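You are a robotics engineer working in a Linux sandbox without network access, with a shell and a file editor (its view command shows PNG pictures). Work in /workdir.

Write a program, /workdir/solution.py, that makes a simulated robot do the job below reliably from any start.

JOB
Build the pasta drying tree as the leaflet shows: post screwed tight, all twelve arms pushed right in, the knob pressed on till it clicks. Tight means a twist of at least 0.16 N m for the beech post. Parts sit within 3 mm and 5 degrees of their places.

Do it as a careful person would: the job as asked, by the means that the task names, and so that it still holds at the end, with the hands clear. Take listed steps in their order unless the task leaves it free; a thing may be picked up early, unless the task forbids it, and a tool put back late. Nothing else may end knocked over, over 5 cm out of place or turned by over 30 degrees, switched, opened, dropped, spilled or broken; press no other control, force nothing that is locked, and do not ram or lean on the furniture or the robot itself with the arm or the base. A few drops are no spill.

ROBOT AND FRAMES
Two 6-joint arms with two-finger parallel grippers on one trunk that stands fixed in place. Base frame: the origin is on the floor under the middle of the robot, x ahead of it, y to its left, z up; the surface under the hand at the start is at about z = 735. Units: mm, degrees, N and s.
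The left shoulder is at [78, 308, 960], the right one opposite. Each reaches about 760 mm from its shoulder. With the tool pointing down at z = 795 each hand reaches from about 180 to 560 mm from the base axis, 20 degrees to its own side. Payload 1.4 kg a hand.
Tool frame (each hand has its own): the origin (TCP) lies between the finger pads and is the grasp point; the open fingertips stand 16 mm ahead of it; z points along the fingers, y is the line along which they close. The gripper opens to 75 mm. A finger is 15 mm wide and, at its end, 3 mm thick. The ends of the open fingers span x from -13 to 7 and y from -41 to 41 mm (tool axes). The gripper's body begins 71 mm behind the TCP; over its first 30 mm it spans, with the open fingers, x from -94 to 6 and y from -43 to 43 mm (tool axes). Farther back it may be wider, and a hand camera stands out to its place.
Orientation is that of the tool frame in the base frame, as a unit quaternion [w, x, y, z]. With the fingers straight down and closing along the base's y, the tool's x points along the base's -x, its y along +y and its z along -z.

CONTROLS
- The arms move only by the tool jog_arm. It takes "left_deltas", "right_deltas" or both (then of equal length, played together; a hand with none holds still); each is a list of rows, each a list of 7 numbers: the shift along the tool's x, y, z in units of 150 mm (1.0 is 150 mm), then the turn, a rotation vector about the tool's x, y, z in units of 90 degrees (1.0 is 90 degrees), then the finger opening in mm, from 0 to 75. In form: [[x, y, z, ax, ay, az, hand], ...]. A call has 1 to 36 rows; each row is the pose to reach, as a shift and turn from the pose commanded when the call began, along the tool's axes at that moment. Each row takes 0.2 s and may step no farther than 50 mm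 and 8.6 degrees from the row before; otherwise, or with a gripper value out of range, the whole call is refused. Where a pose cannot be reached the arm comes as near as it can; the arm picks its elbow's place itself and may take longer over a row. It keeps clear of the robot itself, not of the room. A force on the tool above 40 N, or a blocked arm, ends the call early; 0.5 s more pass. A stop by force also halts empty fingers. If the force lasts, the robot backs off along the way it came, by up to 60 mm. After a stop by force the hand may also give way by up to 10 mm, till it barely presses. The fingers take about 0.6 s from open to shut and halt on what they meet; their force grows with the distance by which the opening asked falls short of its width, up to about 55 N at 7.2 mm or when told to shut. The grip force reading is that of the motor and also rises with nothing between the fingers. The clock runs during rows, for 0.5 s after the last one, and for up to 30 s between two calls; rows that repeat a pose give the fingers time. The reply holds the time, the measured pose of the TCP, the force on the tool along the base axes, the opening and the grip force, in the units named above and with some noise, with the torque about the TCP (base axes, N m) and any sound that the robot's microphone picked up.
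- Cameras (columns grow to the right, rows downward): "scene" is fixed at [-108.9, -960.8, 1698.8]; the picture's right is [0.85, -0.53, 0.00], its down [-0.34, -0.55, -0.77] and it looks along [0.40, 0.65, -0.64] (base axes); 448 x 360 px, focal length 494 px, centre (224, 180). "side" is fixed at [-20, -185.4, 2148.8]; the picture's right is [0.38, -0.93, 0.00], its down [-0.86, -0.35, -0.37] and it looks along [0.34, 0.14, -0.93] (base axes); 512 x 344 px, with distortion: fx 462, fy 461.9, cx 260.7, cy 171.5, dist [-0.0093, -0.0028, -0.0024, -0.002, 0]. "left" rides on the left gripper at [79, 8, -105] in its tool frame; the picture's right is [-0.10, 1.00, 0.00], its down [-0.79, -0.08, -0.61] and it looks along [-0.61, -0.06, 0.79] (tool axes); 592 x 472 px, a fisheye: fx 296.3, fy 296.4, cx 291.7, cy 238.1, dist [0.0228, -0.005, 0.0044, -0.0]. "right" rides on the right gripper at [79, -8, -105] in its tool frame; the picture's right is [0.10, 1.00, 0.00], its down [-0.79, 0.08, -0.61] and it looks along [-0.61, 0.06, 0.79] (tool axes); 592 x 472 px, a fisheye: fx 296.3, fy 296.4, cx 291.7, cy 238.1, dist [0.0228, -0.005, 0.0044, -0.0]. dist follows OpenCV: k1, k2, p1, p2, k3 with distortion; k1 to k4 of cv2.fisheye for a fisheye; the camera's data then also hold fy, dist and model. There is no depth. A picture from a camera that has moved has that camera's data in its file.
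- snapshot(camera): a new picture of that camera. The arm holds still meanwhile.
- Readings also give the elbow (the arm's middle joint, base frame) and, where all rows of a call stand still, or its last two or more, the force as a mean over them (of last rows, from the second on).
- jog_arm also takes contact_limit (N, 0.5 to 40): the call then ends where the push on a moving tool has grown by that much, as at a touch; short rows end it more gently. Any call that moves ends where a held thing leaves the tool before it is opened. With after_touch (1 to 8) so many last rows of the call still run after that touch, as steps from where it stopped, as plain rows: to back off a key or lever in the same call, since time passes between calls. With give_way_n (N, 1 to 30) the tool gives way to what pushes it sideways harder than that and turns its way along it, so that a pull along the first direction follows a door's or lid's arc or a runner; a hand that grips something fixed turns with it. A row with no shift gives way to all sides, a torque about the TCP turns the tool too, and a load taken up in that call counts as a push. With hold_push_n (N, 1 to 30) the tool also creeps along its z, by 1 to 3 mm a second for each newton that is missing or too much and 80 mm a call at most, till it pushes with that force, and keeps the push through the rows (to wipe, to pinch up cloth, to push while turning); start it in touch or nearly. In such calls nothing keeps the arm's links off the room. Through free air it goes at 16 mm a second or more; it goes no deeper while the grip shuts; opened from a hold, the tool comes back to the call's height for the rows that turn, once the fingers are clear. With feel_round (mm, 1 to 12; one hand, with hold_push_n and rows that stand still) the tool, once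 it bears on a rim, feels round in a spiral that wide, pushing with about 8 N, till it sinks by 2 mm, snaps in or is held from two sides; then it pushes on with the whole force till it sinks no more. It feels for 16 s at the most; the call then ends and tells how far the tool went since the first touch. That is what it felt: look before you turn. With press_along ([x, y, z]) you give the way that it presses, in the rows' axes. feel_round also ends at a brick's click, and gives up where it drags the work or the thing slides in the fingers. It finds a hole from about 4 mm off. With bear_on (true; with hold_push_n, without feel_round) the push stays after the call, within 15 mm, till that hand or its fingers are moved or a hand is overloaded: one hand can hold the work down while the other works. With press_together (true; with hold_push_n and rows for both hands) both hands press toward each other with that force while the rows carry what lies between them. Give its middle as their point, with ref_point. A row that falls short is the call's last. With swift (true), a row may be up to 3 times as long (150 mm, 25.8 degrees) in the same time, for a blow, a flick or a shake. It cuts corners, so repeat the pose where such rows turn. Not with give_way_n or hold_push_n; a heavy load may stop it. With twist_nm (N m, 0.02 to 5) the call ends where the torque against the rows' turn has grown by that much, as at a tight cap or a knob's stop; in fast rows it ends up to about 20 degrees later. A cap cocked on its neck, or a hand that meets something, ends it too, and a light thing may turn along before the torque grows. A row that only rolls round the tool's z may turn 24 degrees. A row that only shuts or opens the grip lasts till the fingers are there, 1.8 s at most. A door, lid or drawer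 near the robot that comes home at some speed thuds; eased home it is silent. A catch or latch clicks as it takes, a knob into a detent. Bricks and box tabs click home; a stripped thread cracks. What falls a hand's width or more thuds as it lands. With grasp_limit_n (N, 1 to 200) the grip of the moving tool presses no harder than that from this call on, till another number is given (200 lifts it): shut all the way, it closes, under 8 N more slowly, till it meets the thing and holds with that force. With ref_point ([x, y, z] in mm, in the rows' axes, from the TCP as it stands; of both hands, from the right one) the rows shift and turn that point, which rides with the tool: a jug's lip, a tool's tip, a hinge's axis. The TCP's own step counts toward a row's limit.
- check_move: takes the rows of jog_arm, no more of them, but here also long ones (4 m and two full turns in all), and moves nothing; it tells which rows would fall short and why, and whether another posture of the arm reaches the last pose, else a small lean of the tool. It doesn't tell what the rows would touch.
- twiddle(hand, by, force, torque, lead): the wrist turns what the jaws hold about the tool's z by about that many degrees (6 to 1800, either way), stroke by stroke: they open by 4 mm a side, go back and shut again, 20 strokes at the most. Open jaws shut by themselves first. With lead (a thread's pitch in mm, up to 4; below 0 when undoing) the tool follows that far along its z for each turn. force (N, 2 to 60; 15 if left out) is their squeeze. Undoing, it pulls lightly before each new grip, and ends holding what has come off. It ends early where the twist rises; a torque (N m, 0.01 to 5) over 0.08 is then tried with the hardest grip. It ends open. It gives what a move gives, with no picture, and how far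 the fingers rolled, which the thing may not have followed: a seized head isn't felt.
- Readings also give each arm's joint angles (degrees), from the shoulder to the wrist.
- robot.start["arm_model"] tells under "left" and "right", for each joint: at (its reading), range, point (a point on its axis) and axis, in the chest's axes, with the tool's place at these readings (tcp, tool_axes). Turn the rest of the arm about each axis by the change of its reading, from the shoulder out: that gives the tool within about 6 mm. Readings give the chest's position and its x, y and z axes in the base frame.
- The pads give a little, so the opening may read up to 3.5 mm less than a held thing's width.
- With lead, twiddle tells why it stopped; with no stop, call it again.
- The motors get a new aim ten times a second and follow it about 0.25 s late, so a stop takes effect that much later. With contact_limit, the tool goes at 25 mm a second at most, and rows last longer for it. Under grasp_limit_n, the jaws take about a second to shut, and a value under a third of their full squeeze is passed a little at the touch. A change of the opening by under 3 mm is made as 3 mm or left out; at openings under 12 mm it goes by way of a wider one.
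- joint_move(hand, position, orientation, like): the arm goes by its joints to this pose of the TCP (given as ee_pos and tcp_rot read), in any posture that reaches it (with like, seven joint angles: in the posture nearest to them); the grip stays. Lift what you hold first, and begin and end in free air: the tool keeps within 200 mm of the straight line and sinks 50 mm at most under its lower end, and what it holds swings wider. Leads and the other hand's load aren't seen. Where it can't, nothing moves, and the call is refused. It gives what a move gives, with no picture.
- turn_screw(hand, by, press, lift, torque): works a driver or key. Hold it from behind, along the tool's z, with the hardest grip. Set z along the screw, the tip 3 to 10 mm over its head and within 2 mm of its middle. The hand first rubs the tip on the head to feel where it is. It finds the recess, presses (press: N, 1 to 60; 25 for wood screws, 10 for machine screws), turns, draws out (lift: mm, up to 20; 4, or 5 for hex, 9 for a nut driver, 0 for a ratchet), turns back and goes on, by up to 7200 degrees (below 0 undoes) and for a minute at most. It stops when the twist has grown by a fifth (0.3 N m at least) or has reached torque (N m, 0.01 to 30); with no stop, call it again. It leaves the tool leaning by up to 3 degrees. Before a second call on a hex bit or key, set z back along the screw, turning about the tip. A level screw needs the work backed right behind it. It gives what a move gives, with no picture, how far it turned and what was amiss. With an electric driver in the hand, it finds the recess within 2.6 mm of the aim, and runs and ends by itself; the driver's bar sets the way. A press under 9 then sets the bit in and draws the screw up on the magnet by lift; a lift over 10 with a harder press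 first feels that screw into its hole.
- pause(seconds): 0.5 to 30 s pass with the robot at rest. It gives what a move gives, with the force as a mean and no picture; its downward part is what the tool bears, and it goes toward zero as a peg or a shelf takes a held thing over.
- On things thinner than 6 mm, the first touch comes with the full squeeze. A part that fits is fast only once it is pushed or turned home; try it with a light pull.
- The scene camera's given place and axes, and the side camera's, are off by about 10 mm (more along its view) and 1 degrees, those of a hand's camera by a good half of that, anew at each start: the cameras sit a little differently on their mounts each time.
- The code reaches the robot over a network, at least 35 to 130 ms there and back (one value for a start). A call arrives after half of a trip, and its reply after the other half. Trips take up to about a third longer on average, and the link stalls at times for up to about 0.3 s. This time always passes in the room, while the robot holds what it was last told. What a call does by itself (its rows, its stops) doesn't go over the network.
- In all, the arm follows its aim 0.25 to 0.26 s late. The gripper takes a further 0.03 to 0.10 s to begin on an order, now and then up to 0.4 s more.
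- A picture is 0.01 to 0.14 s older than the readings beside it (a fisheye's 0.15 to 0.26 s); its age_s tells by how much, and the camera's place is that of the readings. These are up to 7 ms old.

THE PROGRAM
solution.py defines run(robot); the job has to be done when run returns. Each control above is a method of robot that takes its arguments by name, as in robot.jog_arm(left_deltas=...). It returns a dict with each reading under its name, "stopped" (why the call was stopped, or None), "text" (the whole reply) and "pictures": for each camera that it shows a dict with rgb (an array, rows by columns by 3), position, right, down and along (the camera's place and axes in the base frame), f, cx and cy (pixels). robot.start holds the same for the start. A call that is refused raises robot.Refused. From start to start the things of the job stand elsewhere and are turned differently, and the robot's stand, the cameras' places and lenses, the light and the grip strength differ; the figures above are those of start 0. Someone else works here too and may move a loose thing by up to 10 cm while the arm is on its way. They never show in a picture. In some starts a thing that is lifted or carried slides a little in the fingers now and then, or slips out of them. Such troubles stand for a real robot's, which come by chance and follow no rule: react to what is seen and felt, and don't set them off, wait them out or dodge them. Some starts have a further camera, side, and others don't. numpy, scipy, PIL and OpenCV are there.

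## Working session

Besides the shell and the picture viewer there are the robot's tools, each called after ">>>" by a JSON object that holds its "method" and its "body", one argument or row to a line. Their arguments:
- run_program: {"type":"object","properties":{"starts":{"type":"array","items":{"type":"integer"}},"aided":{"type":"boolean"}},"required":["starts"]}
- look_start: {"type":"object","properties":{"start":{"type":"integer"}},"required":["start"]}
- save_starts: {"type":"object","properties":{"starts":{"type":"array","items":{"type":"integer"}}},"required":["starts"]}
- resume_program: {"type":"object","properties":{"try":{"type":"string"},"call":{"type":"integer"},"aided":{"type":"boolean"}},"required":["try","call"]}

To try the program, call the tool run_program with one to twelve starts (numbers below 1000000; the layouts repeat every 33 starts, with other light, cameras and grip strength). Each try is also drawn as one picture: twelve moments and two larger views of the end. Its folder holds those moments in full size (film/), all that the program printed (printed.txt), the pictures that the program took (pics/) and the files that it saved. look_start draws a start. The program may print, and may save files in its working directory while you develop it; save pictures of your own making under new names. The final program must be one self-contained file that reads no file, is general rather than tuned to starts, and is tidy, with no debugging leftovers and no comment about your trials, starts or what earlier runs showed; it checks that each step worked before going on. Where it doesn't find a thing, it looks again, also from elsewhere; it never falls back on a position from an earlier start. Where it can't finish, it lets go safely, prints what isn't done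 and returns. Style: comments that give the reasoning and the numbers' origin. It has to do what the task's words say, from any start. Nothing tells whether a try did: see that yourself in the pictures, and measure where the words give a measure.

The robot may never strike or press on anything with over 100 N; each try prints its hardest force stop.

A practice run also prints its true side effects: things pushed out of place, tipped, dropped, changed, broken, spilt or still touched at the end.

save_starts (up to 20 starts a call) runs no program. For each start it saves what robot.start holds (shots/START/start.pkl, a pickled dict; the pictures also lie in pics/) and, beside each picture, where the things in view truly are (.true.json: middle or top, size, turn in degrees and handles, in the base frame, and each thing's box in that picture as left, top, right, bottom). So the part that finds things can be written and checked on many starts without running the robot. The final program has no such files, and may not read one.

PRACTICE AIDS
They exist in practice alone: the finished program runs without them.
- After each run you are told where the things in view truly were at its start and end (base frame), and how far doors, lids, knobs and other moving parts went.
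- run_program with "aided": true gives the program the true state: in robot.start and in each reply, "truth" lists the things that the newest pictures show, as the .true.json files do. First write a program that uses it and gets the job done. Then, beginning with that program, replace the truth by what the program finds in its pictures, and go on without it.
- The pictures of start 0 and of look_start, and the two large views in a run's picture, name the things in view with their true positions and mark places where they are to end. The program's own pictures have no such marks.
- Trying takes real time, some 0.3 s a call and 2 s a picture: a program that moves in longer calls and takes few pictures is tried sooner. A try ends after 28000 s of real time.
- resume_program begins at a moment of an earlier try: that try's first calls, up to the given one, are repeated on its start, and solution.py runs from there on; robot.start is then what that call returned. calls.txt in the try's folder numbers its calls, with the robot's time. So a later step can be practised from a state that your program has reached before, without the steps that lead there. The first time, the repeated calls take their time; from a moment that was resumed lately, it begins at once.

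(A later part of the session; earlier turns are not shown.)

```bash
cd /workdir && sed -n 340,674p src/p2_vision.py
```

```text
class Tracker:
    """The Kalman filter over the arms' errors and the things' poses."""

    def __init__(self):
        self.arms = [Arm("left", 0), Arm("right", ERRORS)]
        self.things = []
        self.P = np.diag(np.tile(ERROR_SPREAD, 2) ** 2)
        self.random = np.random.default_rng(0)
        for arm in self.arms:
            at = TRUE_AT * [1, arm.side, 1]
            q, S = joints_for(arm.side, frame(TOOL_DOWN, at)), np.zeros((3, 2 * ERRORS))
            S[:, arm.slot:arm.slot + ERRORS] = arm.influence(q, at)[:3]
            S[:, arm.slot:arm.slot + ERRORS][:, WANDER] = 0
            gain = self.P @ S.T @ np.linalg.inv(S @ self.P @ S.T + np.eye(3))
            self.P -= gain @ S @ self.P
            self.correct(gain @ (at - place(arm.tool(q))))

    def add(self, name, solids, frame_=(), **sizes):
        thing = Thing(name, solids, len(self.P), frame_, **sizes)
        self.things.append(thing)
        self.P = np.pad(self.P, (0, 6))
        return thing

    def put(self, thing, pose, spread, holder=None):
        """Gives a thing a new pose; spread is that of its shifts and turns in the base frame."""
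        rows = slice(thing.slot, thing.slot + 6)
        self.P[rows] = self.P[:, rows] = 0
        thing.pose, thing.holder = (inv(holder.tool()) @ pose if holder else pose), holder
        thing.freedom = np.asarray(spread) / max(spread)
        self.loosen(thing, spread)

    def loosen(self, thing, spread, about=None):
        """Allows for the thing having moved by about so much, along and round the axes of a pose."""
        about = frame(p=place(thing.world())) if about is None else about
        M = mover(inv(thing.holder.tool()) @ about if thing.holder else about, place(thing.pose)) * spread
        self.P[thing.slot:thing.slot + 6, thing.slot:thing.slot + 6] += M @ M.T

    def tie(self, thing, view):
        """A thing found in one picture shares that picture's errors in place and azimuth."""
        rows = slice(thing.slot, thing.slot + 6)
        S = self.influence(view, thing, place(thing.pose))[:6] * np.array([[1, 1, 0, 0, 0, 1]]).T
        S[:, rows] = 0
        F = np.eye(len(self.P))
        F[rows] -= S
        self.P = F @ self.P @ F.T

    def solids(self, without=(), frames=False):
        return [s for t in self.things if t.pose is not None and t not in without
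                for s in t.solids_at(t.world(), frames)]

    def drift(self, arm, q):
        """What a picture told about the wander fades as the joints move on."""
        kept = 0.97 * arm.memory(q)
        rows = arm.slot + np.arange(ERRORS)[WANDER]
        arm.error[WANDER] *= kept
        self.P[rows] *= kept
        self.P[:, rows] *= kept
        self.P[rows, rows] += (1 - kept ** 2) * WANDER_SPREAD ** 2
        arm.seen_at = q

    def influence(self, view, thing, centre):
        """How the states move a thing against the camera (six rows) and its edges (the seventh)."""
        arm, S = view.arm, np.zeros((7, len(self.P)))
        own = S[:, arm.slot:arm.slot + ERRORS]
        own[:6] -= arm.influence(view.q, centre)
        own[:6, MOUNT] -= mover(view.camera(), centre)
        own[6, BIAS] = thing.slot is not None
        axes = np.eye(3)
        if thing.holder:
            q = view.q if thing.holder is arm else thing.holder.q
            S[:6, thing.holder.slot:thing.holder.slot + ERRORS] += thing.holder.influence(q, centre)
            axes = thing.holder.tool(q)[:3, :3]
        if thing.slot is not None:
            S[:6, thing.slot:thing.slot + 6] = np.kron(np.eye(2), axes)
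        return S

    @staticmethod
    def pixel_moves(view, camera, points, centre):
        """How each point's pixel moves with a twist at centre: points x 2 x 6."""
        uv = view.project(camera, points)
        by_shift = np.stack([view.project(camera, points + 0.1 * e) - uv for e in (X, Y, Z)], -1) / 0.1
        return np.concatenate([by_shift, np.cross((points - centre)[:, None], by_shift) * RAD], -1)

    def search(self, view, camera, outline, centre, C):
        """Among twists drawn from the covariance C, the one that lays the outline best on its colour."""
        uv, normals = view.trace(camera, outline)
        J = self.pixel_moves(view, camera, outline.points, centre)
        root, best = np.linalg.cholesky(C), np.zeros(6)
        pixels = np.sqrt(np.median(((J @ root) ** 2).sum((1, 2))))
        scale = 1.4
        while scale * pixels > 1.5:
            draws = best + scale * self.random.normal(size=(500, 6)) * (np.arange(500) > 0)[:, None]
            moved = uv[:, None] + np.swapaxes(J @ root @ draws.T, 1, 2)
            inner, outer = (view.share(view.soft, moved + k * normals[:, None], outline.colours)
                            for k in (-3, 3))
            best = draws[((inner - outer).mean(0) - 0.004 * dot(draws, draws)).argmax()]
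            scale *= 0.45
        return root @ best

    def match(self, view, thing):
        """Fits a thing's outline to a picture; None where too little of the thing is in view."""
        arm, camera = view.arm, view.camera()
        pose = arm.tool(view.q) @ thing.pose if thing.holder is arm else thing.world()
        centre, eye = place(pose), place(camera)
        if thing.solids and max(s.r for s in thing.solids) * view.focal[0] < 3.3 * norm(centre - eye):
            return None
        others = self.solids([thing], frames=True) if thing.solids else []
        S = self.influence(view, thing, centre)
        C = S @ self.P @ S.T + np.diag(PICTURE_SPREAD ** 2 + np.r_[[norm(centre - eye) / 1000] * 3, 0, 0, 0, 0] ** 2)
        bias = arm.error[BIAS][0] if thing.solids else 0
        change = np.zeros(7)
        for reach in (None, 4, 3, 2, 2):
            outline = thing.outline(nudged(pose, change), eye, others)
            uv, normals = view.trace(camera, outline)
            shown = sample(view.clear, uv - (2 if thing.solids else -5) * normals) > 0.9
            if thing.solids:
                shown &= sample(view.clear, uv + normals) > 0.9
            if shown.sum() < 14:
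                return None
            outline, uv, normals = Outline(*(v[shown] for v in outline)), uv[shown], normals[shown]
            if reach is None:
                change[:6] = self.search(view, camera, outline, centre, C[:6, :6])
                continue
            offsets, found = view.edges(uv, normals, outline.colours, reach)
            moves = self.pixel_moves(view, camera, outline.points, centre + change[:3])
            J = np.c_[np.einsum("ni,nij->nj", normals, moves), np.ones(len(uv))]
            wanted = offsets - bias + J[:, :6] @ change[:6]
            for tolerance in (reach / 2, reach / 4, reach / 4):
                weights = found / (1 + ((wanted - J @ change) / tolerance) ** 2)
                weights *= min(1, EDGE_COUNT / (found.sum() + 1)) / EDGE_SPREAD ** 2
                H = J.T @ (J * weights[:, None])
                damp = np.linalg.inv(np.eye(7) + H @ C)
                pull = damp @ J.T @ (weights * wanted)
                change = C @ pull
        fits = found & (abs(wanted - J @ change) < 1)
        blended = (view.share(view.maps, uv + 2.5 * normals, outline.colours) > 0.4) & ~found
        blended &= view.share(view.maps, uv - 2.5 * normals, outline.colours) > 0.4
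        share = fits.sum() / max(14, len(uv) - 0.7 * blended.sum())
        dbg_see(view, thing, uv, fits, share, change, pull @ change, wanted - J @ change)  #D
        K = self.P @ S.T
        return Fit(share * (fits.sum() >= 10), pull @ change > SURPRISE, change, K @ pull, self.P - K @ damp @ H @ K.T)

    def learn(self, fit):
        self.P = (fit.P + fit.P.T) / 2
        self.correct(fit.correction)

    def see(self, view, thing, doubt=True):
        """Learns from a thing's outline if half of it fits; returns the share that does, or None."""
        fit = self.match(view, thing)
        if fit and fit.surprising:
            # Rather than bend the arms' model to it, suppose that the thing has moved.
            if not (doubt and thing.solids and fit.share > 0.6):
                return 0.0
            self.loosen(thing, thing.freedom * (1 + norm(fit.twist[:3]) + norm(fit.twist[3:6])))
            return self.see(view, thing, doubt=False)
        if fit and fit.share >= 0.5:
            self.learn(fit)
        return fit and fit.share

    def correct(self, change):
        for arm in self.arms:
            arm.error += change[arm.slot:arm.slot + ERRORS]
        for thing in self.things:
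            if thing.pose is not None:
                thing.pose = nudged(thing.pose, change[thing.slot:thing.slot + 6])

    def see_fingers(self, view):
        """The open fingers show how the camera sits on its mount."""
        fingers = Thing("fingers", [])
        fingers.pose, fingers.holder = frame(), view.arm
        return self.see(view, fingers)


# ---------------------------------------------------------------- finding things

CELL = 3.0                                      # the maps from above cover what the arms can reach
GRID = np.stack(np.meshgrid(np.arange(120, 780, CELL), np.arange(-690, 690, CELL), [0.0],
                            indexing="ij"), -1)[:, :, 0]


def from_above(views, height, known=()):
    """Maps of the colours, and of bare table, on a level plane, as seen past the known solids."""
    total, weight = 0, 1e-3
    for view in views:
        camera = view.camera()
        uv = view.project(camera, GRID + height * Z)
        slant = unit(place(camera) - GRID - height * Z)[..., 2]
        w = sample(view.clear, uv) * np.maximum(slant, 0) ** 2
        w *= ~hidden(place(camera), (GRID + height * Z).reshape(-1, 3), known, 2.5).reshape(w.shape)
        total = total + w[..., None] * np.dstack([sample(view.maps, uv), sample(view.table, uv)])
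        weight = weight + w
    return dict(zip(COLOURS + ("table",), np.moveaxis(np.float32(total / weight[..., None]), -1, 0)))


def patch(radius):
    """Offsets of the cells of a square patch."""
    steps = CELL * np.arange(-round(radius / CELL), round(radius / CELL) + 1)
    return np.stack(np.meshgrid(steps, steps, [0.0], indexing="ij"), -1)[:, :, 0]


def mean_over(image, mask):
    return cv2.filter2D(np.float32(image), -1, np.float32(mask / mask.sum()),
                        borderType=cv2.BORDER_CONSTANT)


def ring(inner, outer):
    return (norm(patch(outer)) >= inner) & (norm(patch(outer)) <= outer)


def peak(score):
    at = np.unravel_index(score.argmax(), score.shape)
    return score[at], GRID[at]


def find_bars(image, length, radius, offsets=(0,)):
    """Best match of parallel bars with nothing beside them: its score, middle and azimuth."""
    cells, best = patch(np.hypot(length / 2, max(offsets)) + 2 * radius + 8), (-1,)
    for angle in np.arange(-90, 90, 4):
        lengthwise, across, _ = np.moveaxis(cells @ spin(2, angle), -1, 0)
        off = abs(across[..., None] - np.array(offsets)).min(-1)
        bars = (abs(lengthwise) < length / 2) & (off < radius)
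        beside = (abs(lengthwise) < length / 2 + 14) & (off < radius + 14) & ~bars
        kernel = np.float32(bars / bars.sum() - beside / beside.sum())
        score, at = peak(cv2.filter2D(image, -1, kernel, borderType=cv2.BORDER_CONSTANT))
        best = max(best, (score, at, angle), key=lambda found: found[0])
    return best


def covered(solids, margin):
    """The cells under these solids."""
    return np.any([np.zeros(GRID.shape[:2], bool)] + [
        to_segment(GRID, s.a * [1, 1, 0], s.b * [1, 1, 0]) < s.r + margin for s in solids], 0)


def guess_rack(views, side):
    """The rack on one side, from the single picture that shows it best; and that picture."""
    found = []
    for view in views:
        wood = from_above([view], TABLE + RACK_H)["wood"] * (side * GRID[..., 1] > -30)
        found.append(find_bars(wood, DOWEL_L, DOWEL_R, [s.a[1] for s in RACK]) + (view,))
    score, at, angle, view = max(found, key=lambda f: f[0])
    dbg("rack", side, [round(f[0], 2) for f in found], at, angle)  #D
    return (frame(spin(2, angle), at + (TABLE + RACK_H) * Z) if score > 0.3 else None), view


def guess_foot(views):
    """A white disc with little white round it, which tells it from the leaflet and the floor."""
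    maps = from_above(views, TABLE + FOOT_RIM)
    around = ring(FOOT_R + 12, FOOT_R + 30)
    score, at = peak(mean_over(maps["marble"], ring(0, FOOT_R)) - mean_over(maps["marble"], around)
                     + 0.3 * mean_over(maps["table"], around))
    dbg("foot", score, at)  #D
    return [frame(p=at + TABLE * Z)] if score > 0.55 else []


def guess_knob(views):
    """Red on bare table (the leaflet has red on white); it stands or lies any way round."""
    maps = from_above(views, TABLE + BALL_R)
    score, at = peak(mean_over(maps["red"], ring(0, BALL_R))
                     * ramp(mean_over(maps["table"], ring(28, 46)), 0.1, 0.4))
    dbg("knob", score, at)  #D
    if score < 0.3:
        return []
    cells = maps["red"] * (norm(GRID - at) < 35)
    at = (GRID * cells[..., None]).sum((0, 1)) / cells.sum() + TABLE * Z
    sink = (BALL_R - COLLAR_R) / BALL_Z
    ways = [unit(heading(a) + sink * Z) for a in range(0, 360, 20)]
    return ([frame(p=at + step) for step in 2 * patch(3).reshape(-1, 3)]
            + [along(way, at + COLLAR_R * Z - 22 * way * [1, 1, 0]) for way in ways])


def guess_post(views, known):
    """A thick bar of beech that lies (at times propped up at one end), or stands on its holder."""
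    guesses, free = [], ~covered(known, 4)
    score, at, angle = find_bars(from_above(views, TABLE + POST_R + 4)["wood"] * free, POST_H, POST_R)
    dbg("post lying", score, at, angle)  #D
    if score > 0.3:
        for rise in (0, -0.045, 0.045, -0.09, 0.09):
            way = unit(heading(angle) + rise * Z)
            guesses.append(along(way, at + (TABLE + POST_R + abs(rise) * POST_H / 2) * Z - way * POST_H / 2))
    slices = [from_above(views, TABLE + h) for h in (40, 100, 160, 220)]
    score, at = peak(np.mean([mean_over(s["wood"], ring(0, POST_R - 4)) for s in slices], 0) * free)
    dbg("post standing", score, at)  #D
    if score > 0.4:
        guesses.append(frame(p=at + (TABLE + 12) * Z))
    return guesses


def guess_dowel(views, known):
    """A thin bar of beech that no known thing explains: on the table, on a rack, or aslant."""
    score, at, angle, height = max((find_bars(from_above(views, TABLE + h, known)["wood"], DOWEL_L, DOWEL_R) + (h,)
                                    for h in (DOWEL_R, RACK_H + 4)), key=lambda found: found[0])
    dbg("stray", score, at, angle, height)  #D
    ways = [unit(heading(angle + turn) + rise * Z) for turn in (-3, 0, 3) for rise in np.linspace(-0.24, 0.24, 9)]
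    return [along(way, at + (TABLE + h) * Z - way * DOWEL_L / 2 + aside * heading(angle + 90))
            for way in ways for h in (DOWEL_R, 14, RACK_H, 32) for aside in (-3, 0, 3)
            if h - abs(way[2]) * DOWEL_L / 2 > 2 and score > 0.2]


def veins(view, centre):
    """The marble's fine pattern on rings round the post, a column for every 2 degrees; 0 where hidden."""
    points = centre + np.arange(30, 69, 2)[:, None, None] * heading(np.arange(0, 360, 2))
    uv = view.project(view.camera(), points)
    shown = cv2.erode(np.float32(sample(view.soft, uv)[..., 1] > 0.6), np.ones((3, 5)))
    light = sample(view.light, uv) * shown
    around = cv2.blur(light, (15, 5)) / (cv2.blur(shown, (15, 5)) + 1e-6)
    return np.clip(light - around, -0.12, 0.12) * shown


def has_turned(before, after):
    """Whether two patterns of veins differ by more than a turn of 12 degrees; alike, they match by 0.7 or more."""
    match = max((before * np.roll(after, step, 1)).sum() for step in range(-6, 7))
    dbg("veins", match / (norm(before.ravel()) * norm(after.ravel())))  #D
    return match < 0.6 * norm(before.ravel()) * norm(after.ravel())


def turned_to_holes(views, pose, holes, may_flip):
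    """The post's pose turned about its axis, or end for end, to put the holes on the dark spots."""
    flip = frame(spin(0, 180), POST_H * Z)
    poses = np.array([pose @ end @ frame(spin(2, angle), slide * Z) for end in (frame(), flip)[:1 + may_flip]
                      for slide in (0, -4, 4) for angle in range(0, 360, 4)])
    ways = np.array([hole_frame(*hole)[:3, 2] for hole in holes])
    mouths = POST_R * ways + HOLE_Z[[level for level, _ in holes]][:, None] * Z
    score = 0
    for view in views:
        camera = view.camera()
        below, middle, above = (view.project(camera, carry(poses, mouths + dz * Z)) for dz in (-11, 0, 11))
        facing = dot(ways @ np.swapaxes(poses[:, :3, :3], 1, 2), unit(place(camera) - carry(poses, mouths)))
        darker = np.minimum(sample(view.light, below), sample(view.light, above)) - sample(view.light, middle)
        wood = np.minimum(sample(view.maps, below), sample(view.maps, above))[..., 0]
        score = score + (ramp(facing, 0.3, 0.6) * wood * (np.clip(darker, 0, 0.6) - 0.1)).sum(1)
    dbg("holes", score.max(), score.reshape(-1, 270).max(1))  #D
    return poses[score.argmax()], score.max()
```

```bash
cd /workdir && cat harness.py h1.py hh.sh sub.py; ls /tmp/rp | head -50 | tr '\n' ' '
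```

```text
"""harness.py exp=h.py starts.. : runs the job with perfect arms and no pictures, from recorded surveys (cached) or from the truth"""
from fakebot import *
import traceback,time
from lay import truth
def from_truth(g,s):
    r=Plain(g,'/workdir/runs/011_start9'); g['DBG']['robot']=r; job=g['Job'](r); G=type('G',(),g); Z=G.Z
    for arm in job.arms: arm.told=arm.read=arm.q=G.SURVEY[3].copy()
    T=truth(s); clutter=G.GRID[...,0]<200
    for arm,rack in job.racks.items():
        d=[t for t in T if t['name']=='dowel arm' and t['centre'][1]*arm.side>0]; c=np.array([t['centre'] for t in d]); yaw=d[0]['yaw']; a=g['heading'](yaw+90)
        u=c@a; mid=c.mean(0)+a*((u.min()+u.max())/2-u.mean())
        if len(d)<6: mid=mid+a*arm.side*(190-np.ptp(u))/2
        job.put(rack,g['frame'](g['spin'](2,yaw),mid),g['flat'](1,1))
        for _,p,q,_ in rack.solids_at(rack.pose):
            job.dowels.append(job.add('dowel',G.DOWEL,width=12)); job.put(job.dowels[-1],g['along'](q-p,p,-Z),g['flat'](1,1))
        rack.solids=[]
    for t in T:
        c=np.array(t['centre'],float); tl=np.radians(t['tilt']); ax=g['heading'](t['yaw']-90)*np.sin(tl)+Z*np.cos(tl)
        if t['name']=='marble foot': job.put(job.foot,g['frame'](p=np.r_[c[:2],735]),np.ones(6))
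        if t['name']=='beech post': job.put(job.post,g['along'](ax,c-125*ax),np.ones(6))
        if t['name']=='red top knob': job.put(job.knob,g['along'](ax,c-22.5*ax),np.ones(6))
        if t['name']=='post holder': clutter|=g['norm'](G.GRID[...,:2]-c[:2])<42
    job.leaflet=g['distance_to'](G.GRID[...,0]>710); job.clutter=g['distance_to'](clutter|(G.GRID[...,0]>690)); job.spot=job.work_spot([job.knob,job.post])
    return job
def state(g,s,fresh=False):
    f=f'/tmp/rp/state{s}.bin'; g['DBG']['file']=None
    if not os.path.exists(f):
        D=[d for d in sorted(glob.glob(f'/workdir/runs/0*_start*')) if int(d.split('start')[1])%33==int(s) and os.path.exists(d+'/calls.jsonl') and d[14:17]>='007' and d[14:17]!='012' and len(glob.glob(d+'/pics/*.png'))>=12 and os.path.exists(d+'/dbg.txt') and open(d+'/dbg.txt').read(4).startswith(('[0]','[1]'))]
        if D:
            r=Plain(g,D[-1]); g['DBG']['robot']=r; job=g['Job'](r); job.survey()
        else: job=from_truth(g,int(s))
        g['DBG']['n']=s; CK(job,'x'); os.rename(f'ck_{s}_x.bin',f)
    g['DBG']['robot']=None
    return g['restore'](open(f,'rb').read())
def perfect(g,job):
    J=g['Job']; job.t=0; job.pics=0; job.robot=type('R',(),dict(snapshot=lambda s,camera:0))()
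    where=lambda:[f.name for f in traceback.extract_stack()[-5:-2]]
    def play(self,moves,**o):
        moves={a:r for a,r in moves.items() if r}
        if not moves: return True
        n=max(map(len,moves.values())); self.t+=.2*n+.7
        for arm,rows in moves.items():
            Q=np.array([q for q,_ in rows]); lee=g['leeway'](Q).min(); own=self.own_room(arm,Q,self.hand_balls(arm)).min()
            if lee<0: g['dbg']('WARN leeway',lee,arm.name,where(),Q[g['leeway'](Q).argmin()].round())
            if own<-3: g['dbg']('WARN body',own,arm.name,where())
            arm.told,arm.grip=rows[-1]; arm.read=arm.q=arm.told; arm.width=arm.grip or (43 if 'grasp_limit_n' in o else arm.width); arm.torque=arm.force=np.zeros(3)
            if where()[-1]=='holds' and len(rows)==5: arm.read=arm.q=rows[0][0]
        self.heard+='snap'; self.stopped=None; return True
    def picture(self,arm): self.pics+=1; return type('V',(),dict(arm=arm,q=arm.q))
    take=J.take
    def take2(self,picks,*a,**k):
        def squeeze(o,**k):
            for arm in o: arm.grip=0; arm.width=picks[arm][0].width-1
        self.squeeze=squeeze; take(self,picks,*a,**k); del self.squeeze
    g['veins']=lambda *a:0; g['has_turned']=lambda *a:True
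    def stroke(self,arm,start,angle,shift): J.stroke(self,arm,start,angle*(.5 if self.tight else 1),shift); return .3
    def bear(self,seats,forces):
        J.bear(self,seats,forces)
        for arm,(seat,_) in seats.items(): arm.q=arm.read=arm.told=arm.reading_for(seat)
    def find_holes(self,v): self.tree.holes=list(g['HOLES']); return True
    job.__class__=type('P',(J,),dict(play=play,bear=bear,picture=picture,see=lambda *a,**k:1,take=take2,find_holes=find_holes,stroke=stroke,depth=lambda s,a:19,see_held=lambda *a:True,tip=lambda s,a,d:np.array([0,0,-18]) if where()[-1]=='check_seated' else J.tip(s,a,d)))
if __name__=='__main__':
    A=[a for a in sys.argv[1:] if '=' in a]; g=load(None,A); os.makedirs('/tmp/rp',exist_ok=True); os.chdir('/tmp/rp'); CK=g['checkpoint']; g['checkpoint']=lambda *a:None
    for s in [a for a in sys.argv[1:] if '=' not in a]:
        try:
            job=state(g,s); perfect(g,job); [setattr(r,'frame',g['RACK_RAILS']) for r in job.racks.values()]; g['DBG']['file']=sys.stdout; g['DBG']['n']=s; t0=time.time()
            g['dry'](job)
        except Exception as e: print(s,'FAIL',repr(e),[f.name for f in traceback.extract_tb(e.__traceback__)][2:],getattr(job,'level',None) if 'job' in dir() else '') if type(e).__name__=='Mishap' else (traceback.print_exc(-3),sys.exit())
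        print(s,'robot s',round(job.t),'pics',job.pics,'cpu',round(time.time()-t0,1),flush=True)
def dry(job):
    while job.steps_left(): job.next_step()
    job.recover(True)
#!/bin/bash
# hh.sh exp starts...
cd /workdir; e=$1; shift; a=(); b=(); i=0
for s in "$@"; do if ((i++%2)); then b+=($s); else a+=($s); fi; done
export OMP_NUM_THREADS=1 OPENBLAS_NUM_THREADS=1
python3 harness.py exp=$e ${a[@]} > /tmp/h1.txt 2>&1 & python3 harness.py exp=$e ${b[@]} > /tmp/h2.txt 2>&1; wait; cat /tmp/h1.txt /tmp/h2.txt
def sub(f,a,b,n=1):
    f='/workdir/src/'+{1:'p1_base',2:'p2_vision',3:'p3_motion',4:'p4_job',5:'p5_post',6:'p6_arms'}[f]+'.py' if isinstance(f,int) else f
    s=open(f).read(); assert s.count(a)==n,(f,a,s.count(a))
    open(f,'w').write(s.replace(a,b))
calls.jsonl ck_12_erect_post0.bin ck_12_park_knob.bin ck_12_set_post.bin ck_130_fit_level0.bin ck_144_lined0.bin ck_195_fit_level2.bin ck_210_lined2.bin ck_213_lined2.bin ck_222_lined2.bin ck_232_lined2.bin ck_23_mount_post.bin ck_246_lined2.bin ck_259_lined2.bin ck_279_fit_level2.bin ck_287_lined2.bin ck_301_lined2.bin ck_316_lined2.bin ck_330_lined2.bin ck_339_lined2.bin ck_34_screw_post.bin ck_35_screw_post.bin ck_361_fit_level2.bin ck_375_lined2.bin ck_387_lined2.bin ck_38_end.bin ck_38_screw_post.bin ck_396_lined2.bin ck_40_end.bin ck_411_lined2.bin ck_426_lined2.bin ck_43_end.bin ck_43_stroke0.bin ck_446_fit_level2.bin ck_454_lined2.bin ck_468_lined2.bin ck_47_stroke1.bin ck_481_lined2.bin ck_48_stroke0.bin ck_496_lined2.bin ck_510_lined2.bin ck_51_stroke2.bin ck_52_stroke1.bin ck_55_stroke3.bin ck_56_stroke2.bin ck_59_end.bin ck_59_stroke4.bin ck_60_stroke3.bin ck_63_stroke5.bin ck_64_stroke4.bin 
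```

```bash
cd /workdir && python3 - <<'E'
from sub import sub
# 1 holds
sub(5,'''        """Tries what was just set on with a light pull; if it has taken, the foot's 9 N keep it down."""''','''        """Tries what was just set on with a light pull; if it has taken, the foot's 9 N keep it down.

        The pull lifts a free hand by 7 mm or more, a held one by 3 at the most.
        """''')
sub(5,"if (arm.tool() - low)[2, 3] < 7:","if (arm.tool() - low)[2, 3] < 4.8:")
# 2 deeper
sub(5,"        for _ in range(3):\n            self.rest(helper)\n            q, span","        for deeper in (3, 7, 10):               # the post's height is less sure than its place\n            self.rest(helper)\n            q, span")
sub(5,"FOOT_H + STUD_H), -2 * Z)","FOOT_H + STUD_H), -deeper * Z)")
# 3 post fell
sub(5,'''        if not self.adopt(tree, [guess], views, flat(8, 3)):
            self.put(tree, last, flat(8, 5))    # much of it may be hidden; the next close look will tell
''','''        if not self.adopt(tree, [guess], views, flat(8, 3)):
            self.put(tree, last, flat(8, 5))    # much of it may be hidden; the next close look will tell
            if not self.tight:
                self.find_fallen_post(views)
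''')
sub(5,'''    def find_dowel(self, dowel, views):''','''    def find_fallen_post(self, views):
        """If the post lies on the table again, it and the foot are parts once more."""
        self.things += [self.foot, self.post]
        self.foot.pose = self.post.holder = None
        if self.find_post(views) and self.post.pose[2, 2] < 0.7:
            self.retire(self.tree)
            self.tree = None
        else:
            self.retire(self.foot, self.post)

    def find_dowel(self, dowel, views):''')
# 4 wrist ahead
sub(3,'''        """The hand's distance to the robot itself, by the readings, as the robot judges it."""''','''        """The hand's distance to the robot itself, by the readings, as the robot judges it.

        The wrist also stays 100 mm ahead of the first axis, where a pose has only one posture.
        """''')
sub(3,'''        return (np.minimum(slab, link) - hand[:, 3]).min(1)''','''        ahead = dot(points[:, 4] - points[:, 0], heading(-arm.side * q[:, 0]))
        return np.minimum((np.minimum(slab, link) - hand[:, 3]).min(1), ahead - 100)''')
sub(3,"LOWEST + [4, 4, 22, 4, 10, 4], HIGHEST - 4)","LOWEST + [4, 4, 22, 4, 15, 4], HIGHEST - [4, 4, 4, 4, 15, 4])")
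# 5 unreachable
sub(3,'''        length, done = max(map(len, moves.values()), default=0), 0
''','''        for arm, rows in moves.items():
            if leeway(np.array([q for q, _ in rows])).min() < -20:     # a hard push is told up to so far beyond
                raise Mishap(f"the {arm.name} arm does not reach")
        length, done = max(map(len, moves.values()), default=0), 0
''')
# 6 roll
sub(5,"ROLL = 7.0                                      # for each level up, the hands roll so much forwards","ROLL = np.linspace(12, 35, 6)                   # the higher the level, the more the hands roll forwards")
sub(6,"-arm.side * ROLL * self.level","-arm.side * ROLL[self.level]")
sub(6,"        For the high holes it is rolled, so that the fingers point forwards and the arm reaches.","        It is rolled, so that the fingers point forwards and the arm reaches.")
sub(5,"if left < 10:","if left < 7:")
E
cat > t_spot.py <<'E'
from harness import *
g=load(None,[]); G=type('G',(),g); os.chdir('/tmp/rp'); Z=G.Z; norm=g['norm']
for s in sys.argv[1:]:
    job=state(g,s)
    x,y=g['combinations'](np.arange(330,470,10),np.arange(-130,140,10))
    spots,now=np.c_[x,y,0*x+735],g['place'](job.foot.pose)
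    free=job.free_table([job.foot,job.knob,job.post])-75
    way=free[g['cell_of'](now+np.linspace(0,1,15)[:,None,None]*(spots-now))]
    wanted=np.minimum(12,free[g['cell_of'](now)]+np.linspace(0,30,15))[:,None]
    dowels=[q for d in job.dowels for q in d.solids_at(d.pose)]
    apart=np.min([g['to_segment'](spots,q.a,q.b) for q in dowels],0)
    cost=(20*np.maximum(0,wanted-way).max(0)+np.maximum(0,220-apart)+(x-390)**2/100+y**2/400+0.05*norm(spots-now))
    out=[]
    for w in (0,1,3,6):
        c=cost+w*(np.maximum(0,y-75)+np.maximum(0,-65-y)+np.maximum(0,x-445)); i=c.argmin()
        out.append(f'({x[i]},{y[i]}) apart {apart[i]:.0f} way {way[:,i].min():.0f}')
    if len(set(out))>1 or abs(y[i])>60 or x[i]>430: print(s,'foot',now[:2].round(),' | '.join(out))
E
python3 build.py && python3 t_spot.py $(seq 0 32)
```

```text
8 foot [282.  74.] (390,90) apart 222 way 51 | (380,80) apart 213 way 51 | (380,70) apart 204 way 51 | (380,70) apart 204 way 51
10 foot [599. 165.] (380,130) apart 187 way 18 | (380,80) apart 139 way 18 | (380,70) apart 129 way 18 | (380,70) apart 129 way 18
13 foot [565. -69.] (370,-70) apart 187 way 43 | (370,-70) apart 187 way 43 | (370,-60) apart 178 way 43 | (370,-60) apart 178 way 43
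16 foot [ 476. -109.] (390,-90) apart 219 way 113 | (370,-70) apart 209 way 96 | (370,-60) apart 199 way 96 | (370,-60) apart 199 way 96
19 foot [514. 117.] (390,70) apart 220 way 101 | (390,70) apart 220 way 101 | (390,70) apart 220 way 101 | (390,70) apart 220 way 101
20 foot [330. 113.] (390,70) apart 223 way 57 | (390,70) apart 223 way 57 | (390,70) apart 223 way 57 | (390,70) apart 223 way 57
22 foot [477. -66.] (450,-90) apart 192 way 19 | (450,-80) apart 187 way 15 | (450,-80) apart 187 way 15 | (450,-70) apart 177 way 11
23 foot [475. -70.] (390,-70) apart 159 way 58 | (390,-70) apart 159 way 58 | (390,-60) apart 150 way 52 | (390,-60) apart 150 way 52
27 foot [557.  35.] (450,10) apart 162 way 15 | (440,0) apart 150 way 13 | (440,0) apart 150 way 13 | (440,0) apart 150 way 13
28 foot [499. -86.] (390,-70) apart 186 way 16 | (390,-70) apart 186 way 16 | (400,-60) apart 176 way 17 | (400,-60) apart 176 way 17
30 foot [324.  87.] (390,100) apart 223 way 51 | (390,80) apart 203 way 51 | (390,70) apart 193 way 51 | (390,70) apart 193 way 51
```

```bash
cd /workdir && python3 - <<'E'
from sub import sub
sub(5,'''        cost = (20 * np.maximum(0, wanted - way).max(0) + np.maximum(0, 220 - apart)
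''','''        # Beyond these bounds a wrist nears its stop, or an arm its full stretch, at the lowest holes.
        beyond = np.maximum.reduce([y - 90, -70 - y, x - 440, 0 * x])
        cost = (20 * np.maximum(0, wanted - way).max(0) + np.maximum(0, 220 - apart) + 3 * beyond
''')
sub('harness.py',"g['DBG']['file']=sys.stdout; g['DBG']['n']=s;","job.spot=job.work_spot([job.knob,job.post]); g['DBG']['file']=sys.stdout; g['DBG']['n']=s;")
E
cat > h3.py <<'E'
def dry(job):
    import os
    while job.steps_left():
        step=job.steps_left()[0][0].__name__
        job.next_step()
        if step=='screw_post':
            job.tree.pose=frame(spin(2,6)@job.tree.pose[:3,:3],np.r_[job.spot[:2]+eval(os.environ.get('DRIFT','(10,20)')),759])
    job.recover(True)
E
python3 build.py && time ./hs.sh && EXP=h3.py ./hs.sh 8 10 13 16 22 23 27 28 30 && DRIFT='(-15,-10)' EXP=h3.py ./hs.sh 8 10 13 16 22 23 27 28 30
```

```text
3 route(-2, '') 565 pics 118 cpu 12.3
4 route(-4, '') 442 pics 100 cpu 8.7
5 route(-2, '') 439 pics 96 cpu 10.1
6 route(-3, '') 434 pics 98 cpu 9.2
7 route(-2, '') 520 pics 108 cpu 11.0
8 route(-4, '') 463 pics 100 cpu 8.2
9 route(-1, '') 416 pics 90 cpu 9.4
12 route(-8, '') 439 pics 97 cpu 9.8
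13 route(-4, '') 429 pics 97 cpu 8.5
14 route(-1, '') 558 pics 118 cpu 11.2
16 route(-3, '') 438 pics 100 cpu 7.7
18 route(-3, '') 415 pics 90 cpu 10.9
21 route(-6, '') 463 pics 100 cpu 14.3
25 route(-5, '') 440 pics 100 cpu 5.1
26 route(0, '') 559 pics 118 cpu 7.1
28 route(0, '') 489 pics 105 cpu 8.3
29 route(-4, '') 428 pics 93 cpu 6.9
30 route(-4, '') 465 pics 103 cpu 8.8
32 route(-5, '') 451 pics 100 cpu 7.2
times [426, 425, 447, 565, 442, 439, 434, 520, 463, 416, 464, 503, 439, 429, 558, 416, 438, 425, 415, 457, 425, 463, 436, 413, 435, 440, 559, 450, 489, 428, 465, 434, 451]
8 route(-4, '') 463 pics 100 cpu 7.4
13 route(-4, '') 429 pics 97 cpu 7.5
16 route(-3, '') 438 pics 100 cpu 8.0
22 leeway(0, 'line_up/travel') 436 pics 100 cpu 6.4
28 route(0, '') 490 pics 105 cpu 8.8
30 route(-4, '') 466 pics 103 cpu 9.2
times [463, 463, 429, 438, 436, 415, 428, 490, 466]
8 route(-4, '') 463 pics 100 cpu 5.3
13 route(-4, '') 429 pics 97 cpu 6.6
16 route(-3, '') leeway(-2, 'line_up/travel') 440 pics 100 cpu 8.0
22 leeway(-5, 'line_up/travel') 436 pics 100 cpu 6.9
28 route(0, '') 490 pics 105 cpu 8.7
30 route(-4, '') 467 pics 103 cpu 11.5
times [463, 464, 429, 440, 436, 415, 450, 490, 467]
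real	2m28.036s
user	4m32.196s
sys	0m11.708s
```

```bash
cd /workdir && cat ent.py | head -40; for s in 13 5 17 28; do echo == $s; grep -a "MISHAP\|Trouble" runs/018_start$s/dbg.txt runs/018_start$s/printed.txt | cut -c1-200 | head; grep -a "CHECKPOINT" runs/018_start$s/dbg.txt | tr '\n' ' ' | sed 's/CHECKPOINT //g'; echo; done
```

```text
import sys,re,numpy as np
for d in sys.argv[1:]:
    L=open(f'runs/{d}/dbg.txt').read().split('\n'); print('==',d)
    i=0
    while i<len(L):
        m=re.match(r'\[(\d+)\] CHECKPOINT lined(\d)',L[i])
        if m:
            T={'left':[],'right':[]}; j=i+1
            while j<len(L) and not re.search(r' see |CHECKPOINT|MISHAP',L[j]):
                t=re.match(r'\[\d+\] tip (\w+) \[(.*?)\]',L[j])
                if t: T[t[1]].append(np.array(t[2].split(),float))
                j+=1
            out=f'{m[1]:>4} L{m[2]}'
            for a,v in T.items():
                if len(v)>=6: out+=f'  {a[0]}: ({v[4][0]:+.1f},{v[4][1]:+.1f},{v[4][2]:.1f}) '+' '.join(f'{-x[2]:.1f}' for x in v[5:])
                elif v: out+=f'  {a[0]}: in '+' '.join(f'{-x[2]:.1f}' for x in v)
            print(out)
        if 'MISHAP' in L[i]: print('   MISHAP',L[i][:8])
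        i+=1
== 13
runs/018_start13/dbg.txt:[93] MISHAP Traceback (most recent call last):
runs/018_start13/printed.txt:Trouble: the post does not take the thread.
[12] erect_post0 [108] erect_post0 [141] screw_post0 [189] fit_level0 [203] lined0 [219] lined0 [236] fit_level1 [251] lined1 [267] fit_level2 [281] lined2 [296] fit_level3 [310] lined3 [323] fit_level4 [337] lined4 [354] fit_level5 [381] lined5 [391] press_knob6 
== 5
[12] erect_post0 [53] screw_post0 [105] fit_level0 [120] lined0 [136] fit_level1 [150] lined1 [167] fit_level2 [182] lined2 [196] lined2 [211] fit_level3 [238] lined3 [255] fit_level4 [283] lined4 [300] fit_level5 [329] lined5 [339] press_knob6 
== 17
[12] erect_post0 [56] screw_post0 [100] fit_level0 [114] lined0 [131] fit_level1 [145] lined1 [162] fit_level2 [176] lined2 [188] lined2 [204] lined2 [221] fit_level3 [235] lined3 [254] lined3 [267] lined3 [284] lined3 [298] lined3 [314] fit_level4 [328] lined4 [348] lined4 [369] lined4 [384] lined4 [401] fit_level5 [415] lined5 [434] lined5 [448] press_knob6 
== 28
runs/018_start28/dbg.txt:[356] MISHAP Traceback (most recent call last):
runs/018_start28/dbg.txt:[451] MISHAP Traceback (most recent call last):
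runs/018_start28/printed.txt:Trouble: the arm sits badly in the left hand.
runs/018_start28/printed.txt:Trouble: the arm sits badly in the right hand.
[12] erect_post0 [65] screw_post0 [104] fit_level0 [118] lined0 [135] fit_level1 [149] lined1 [165] lined1 [182] lined1 [196] fit_level2 [210] lined2 [227] fit_level3 [241] lined3 [255] fit_level4 [299] lined4 [317] lined4 [333] lined4 [346] lined4 [374] fit_level4 [387] lined4 [402] fit_level5 [442] lined5 [469] fit_level5 [482] lined5 [492] press_knob6 
```

```bash
cd /workdir && cat > ent.py <<'E'
import sys,re,numpy as np
for d in sys.argv[1:]:
    L=open(f'runs/{d}/dbg.txt').read().split('\n'); print('==',d)
    for i,l in enumerate(L):
        m=re.match(r'\[(\d+)\] CHECKPOINT lined(\d)',l)
        if m:
            T=[{'left':[],'right':[]} for _ in range(3)]; j=i+1; k=0
            while j<len(L) and not re.search(r' see |CHECKPOINT|MISHAP',L[j]):
                t=re.match(r'\[\d+\] tip (\w+) \[(.*?)\]',L[j])
                if t: T[k][t[1]].append(np.array(t[2].split(),float))
                if L[j].endswith('crept'): k=1
                if L[j].endswith('entered'): k=2
                j+=1
            out=f'{m[1]:>4} L{m[2]}'
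            for a in ('left','right'):
                c,e,p=(t[a] for t in T)
                s=(f'{len(c)}x({c[-1][0]:+.1f},{c[-1][1]:+.1f},{c[-1][2]:.1f}) '+' '.join(f'{-x[2]:.1f}' for x in e)+f'({e[-1][0]:+.1f},{e[-1][1]:+.1f})' if c and e else 'in')+' | '+' '.join(f'{-x[2]:.1f}' for x in p)
                out+=f' {a[0]}: {s:<56}'
            print(out)
        if 'MISHAP' in l: print('   MISHAP',l[:8])
E
python3 ent.py 018_start13 018_start5 018_start17 018_start28
```

```text
== 018_start13
   MISHAP [93] MIS
 203 L0 l: 7x(-0.6,-1.4,1.8) 1.4 2.3(+11.2,-0.6) |                  r: 3x(-1.0,-0.2,2.1) 9.3 16.6(-1.1,-0.9) |                 
 219 L0 l: 6x(-0.1,+0.6,2.5) 10.2 16.9(-1.4,+0.4) | 19.7 21.5       r: in | 20.6 21.0                                          
 251 L1 l: 6x(-0.2,+0.1,2.7) 4.9 17.3(-0.4,+0.2) | 20.1 21.2        r: 3x(-0.9,-0.4,2.4) 7.7 17.3(-1.3,-0.6) | 20.5 20.7       
 281 L2 l: 5x(-0.4,-0.4,2.1) 8.0 17.9(-0.8,+0.4) | 20.4 20.0        r: 3x(-0.1,+0.5,2.7) 6.7 16.8(-1.0,-0.1) | 19.7 21.1       
 310 L3 l: 3x(-0.1,+0.3,3.2) 7.7 18.0(-1.4,-0.1) | 20.6 20.4        r: 3x(-0.5,-0.6,3.0) 6.8 16.1(-0.8,-0.1) | 19.2 21.0       
 337 L4 l: 7x(+0.2,+0.8,3.6) 4.6 17.6(+0.2,+0.3) | 20.4 21.6        r: 3x(-0.8,+0.5,2.7) 7.2 16.7(-0.9,-0.2) | 19.5 20.1       
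 381 L5 l: 3x(+0.0,+0.0,3.1) 10.4 17.1(-0.7,-1.0) | 19.7            r: 3x(-0.6,-0.2,3.0) 7.4 17.1(-0.1,-0.3) | 19.9            
== 018_start5
 120 L0 l: 5x(-0.7,-0.2,2.1) 8.5 18.1(-2.3,-0.2) | 20.5 21.4        r: 6x(-0.7,+0.1,1.9) 9.2 17.9(-2.7,-1.4) | 21.2 21.6       
 150 L1 l: 3x(-0.4,-0.2,2.9) 6.9 17.2(-1.0,-0.4) | 21.9 21.6        r: 7x(-2.4,+1.8,2.4) 7.8 17.3(-2.1,-1.1) | 20.6 21.2       
 182 L2 l: 3x(-0.2,+0.3,2.8) 2.4 4.1(+10.4,-0.8) |                  r: 5x(-0.9,-0.1,1.7) 9.3 16.6(-1.4,-0.5) |                 
 196 L2 l: 4x(-0.1,-0.2,2.6) 10.0 18.2(-1.3,-0.7) | 20.9 21.7       r: in | 21.7 21.7                                          
 238 L3 l: 7x(+0.3,+1.3,2.9) 5.6 17.7(-0.4,+0.7) | 22.0 20.8        r: 4x(+0.0,+0.3,2.0) 8.9 16.0(-2.4,-0.6) | 20.0 20.3       
 283 L4 l: 4x(-0.3,+0.2,2.1) 4.2 16.9(+0.5,+0.7) | 20.7 20.7        r: 7x(-1.2,+0.5,1.9) 8.5 16.5(-2.0,-0.5) | 21.1 20.8       
 329 L5 l: 3x(+0.0,+0.3,1.9) 9.3 17.9(-2.3,+0.2) | 21.0             r: 3x(-0.5,-0.1,3.7) 8.8 16.2(-0.5,-0.4) | 20.0            
== 018_start17
 114 L0 l: 6x(-0.6,-0.3,2.7) 6.3 16.0(-1.9,+1.5) | 18.3 21.2        r: 7x(+1.1,-1.0,4.1) 7.9 18.6(-4.2,+0.0) | 21.6 21.6       
 145 L1 l: 3x(-0.3,+0.0,1.5) 9.8 14.2(+0.2,+1.0) | 16.6 20.0        r: 7x(-0.1,-1.3,2.3) 7.7 17.9(-2.3,+0.6) | 21.5 20.3       
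 176 L2 l: 3x(-0.1,-0.4,2.5) 3.2 4.2(+8.1,+3.2) |                   r: 3x(-0.2,-0.2,2.8) 7.9 14.5(-1.0,+1.1) |                 
 188 L2 l: 6x(+0.1,+0.1,3.2) 5.9 9.1(+4.9,+2.5) |                   r: in |                                                    
 204 L2 l: 6x(-1.3,+0.3,3.9) 5.2 12.7(+1.1,+0.9) | 15.9 19.6        r: in | 22.3 20.2                                          
 235 L3 l: 3x(-0.5,-0.7,1.9) 2.5 3.5(+8.5,+1.1) |                   r: 7x(-1.2,+0.7,2.5) 4.8 6.7(+5.9,-0.5) |                  
 254 L3 l: 4x(-0.1,+0.1,1.8) 4.2 5.8(+9.0,+1.6) |                   r: 3x(+0.0,-0.3,2.2) 7.5 15.4(-0.3,+2.4) |                 
 267 L3 l: 7x(-2.0,+0.6,3.5) -2.1 -1.4(+13.3,+0.6) |                r: in |                                                    
 284 L3 l: 4x(-0.2,-1.8,3.2) -1.7 -0.9(+8.2,+0.3) |                 r: in |                                                    
 298 L3 l: 5x(+0.9,+0.5,1.8) 13.0 14.0(-0.0,+1.0) | 16.6 20.2       r: in | 21.4 20.1                                          
 328 L4 l: 3x(-1.0,-0.5,3.0) 2.6 3.4(+8.4,+0.3) |                   r: 7x(-0.5,+0.2,3.6) 5.0 6.4(+5.7,-1.5) |                  
 348 L4 l: 5x(-0.2,-0.5,2.2) 4.0 4.8(+8.0,-0.0) |                   r: 7x(+0.3,-1.4,2.8) 4.1 5.3(+6.2,+2.2) |                  
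 369 L4 l: 6x(-1.6,-0.5,3.1) 3.5 9.0(+5.2,+0.7) |                   r: 6x(-1.8,+0.3,2.9) 5.7 15.1(-1.0,+1.4) |                 
 384 L4 l: 6x(+0.1,-1.1,3.0) 4.3 13.3(-0.3,+1.2) | 16.6 20.7        r: in | 21.3 19.6                                          
 415 L5 l: 5x(-0.9,-0.4,1.5) 1.6 2.5(+9.9,-1.6) |                   r: 5x(-0.4,-0.5,2.5) 5.0 7.2(+4.2,+0.6) |                  
 434 L5 l: 3x(-0.1,-0.4,1.8) 4.5 11.8(+2.6,+0.1) | 17.7             r: 7x(-1.4,+2.1,2.6) 3.1 12.2(+0.3,+3.0) | 20.6            
== 018_start28
 118 L0 l: 7x(-1.4,-0.4,2.2) 7.0 17.6(-2.2,+0.1) | 20.7 21.6        r: 4x(-0.4,-0.2,1.2) 9.7 17.0(-1.5,-0.7) | 20.6 20.8       
 149 L1 l: 7x(-0.8,-1.4,2.6) 2.0 2.7(+9.8,-1.0) |                   r: 3x(-1.1,+0.3,2.5) 8.6 17.0(-1.4,-0.9) |                 
 165 L1 l: 7x(-1.1,-1.4,2.2) -0.3 0.6(+9.7,+0.4) |                  r: in |                                                    
 182 L1 l: 3x(-2.1,+0.5,2.0) 6.3 16.7(-0.8,+0.6) | 19.8 21.0        r: in | 20.8 20.5                                          
 210 L2 l: 3x(-0.7,-0.6,1.6) 10.8 16.3(-0.6,+0.7) | 19.0 20.1       r: 7x(+0.5,-0.4,2.3) 6.4 17.4(-1.8,-0.5) | 20.3 19.4       
 241 L3 l: 3x(-0.3,+0.3,3.2) 7.3 17.6(-2.5,+0.0) | 20.4 20.4        r: 4x(+0.0,-0.3,1.7) 6.5 16.6(-2.1,-0.1) | 20.2 20.9       
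 299 L4 l: 5x(-0.3,+0.6,2.2) -0.1 1.2(+17.0,+1.3) |                 r: 3x(-0.8,+0.1,3.2) -0.2 1.3(+10.8,-0.2) |                
 317 L4 l: 7x(-1.3,-0.0,2.0) 0.6 1.2(+8.9,+1.4) |                   r: 3x(-0.5,+0.5,2.5) 6.6 15.6(-0.2,-0.5) |                 
 333 L4 l: 3x(-1.9,-0.1,3.7) -0.5 0.5(+6.9,+0.7) |                  r: in |                                                    
 346 L4 l: 4x(-0.9,-1.6,1.8) -0.1 0.4(+5.5,+1.4) |                  r: in |                                                    
   MISHAP [356] MI
 387 L4 l: 5x(-1.0,-0.4,1.3) 8.8 17.2(-0.9,-0.0) | 20.3 20.5        r: 4x(+0.1,+0.2,2.3) 7.5 16.2(-0.9,-0.1) | 18.8 20.8       
 442 L5 l: 3x(-1.0,-0.1,2.3) 9.6 15.2(+1.0,-1.3) |                  r: 3x(-0.0,-0.0,2.6) -0.2 3.0(+9.3,+1.1) |                 
   MISHAP [451] MI
 482 L5 l: 3x(-0.2,+0.6,2.5) 11.0 16.5(-1.3,-0.6) | 19.2            r: 3x(-0.1,-0.5,2.3) 6.3 17.1(-1.4,-0.6) | 20.0            
```

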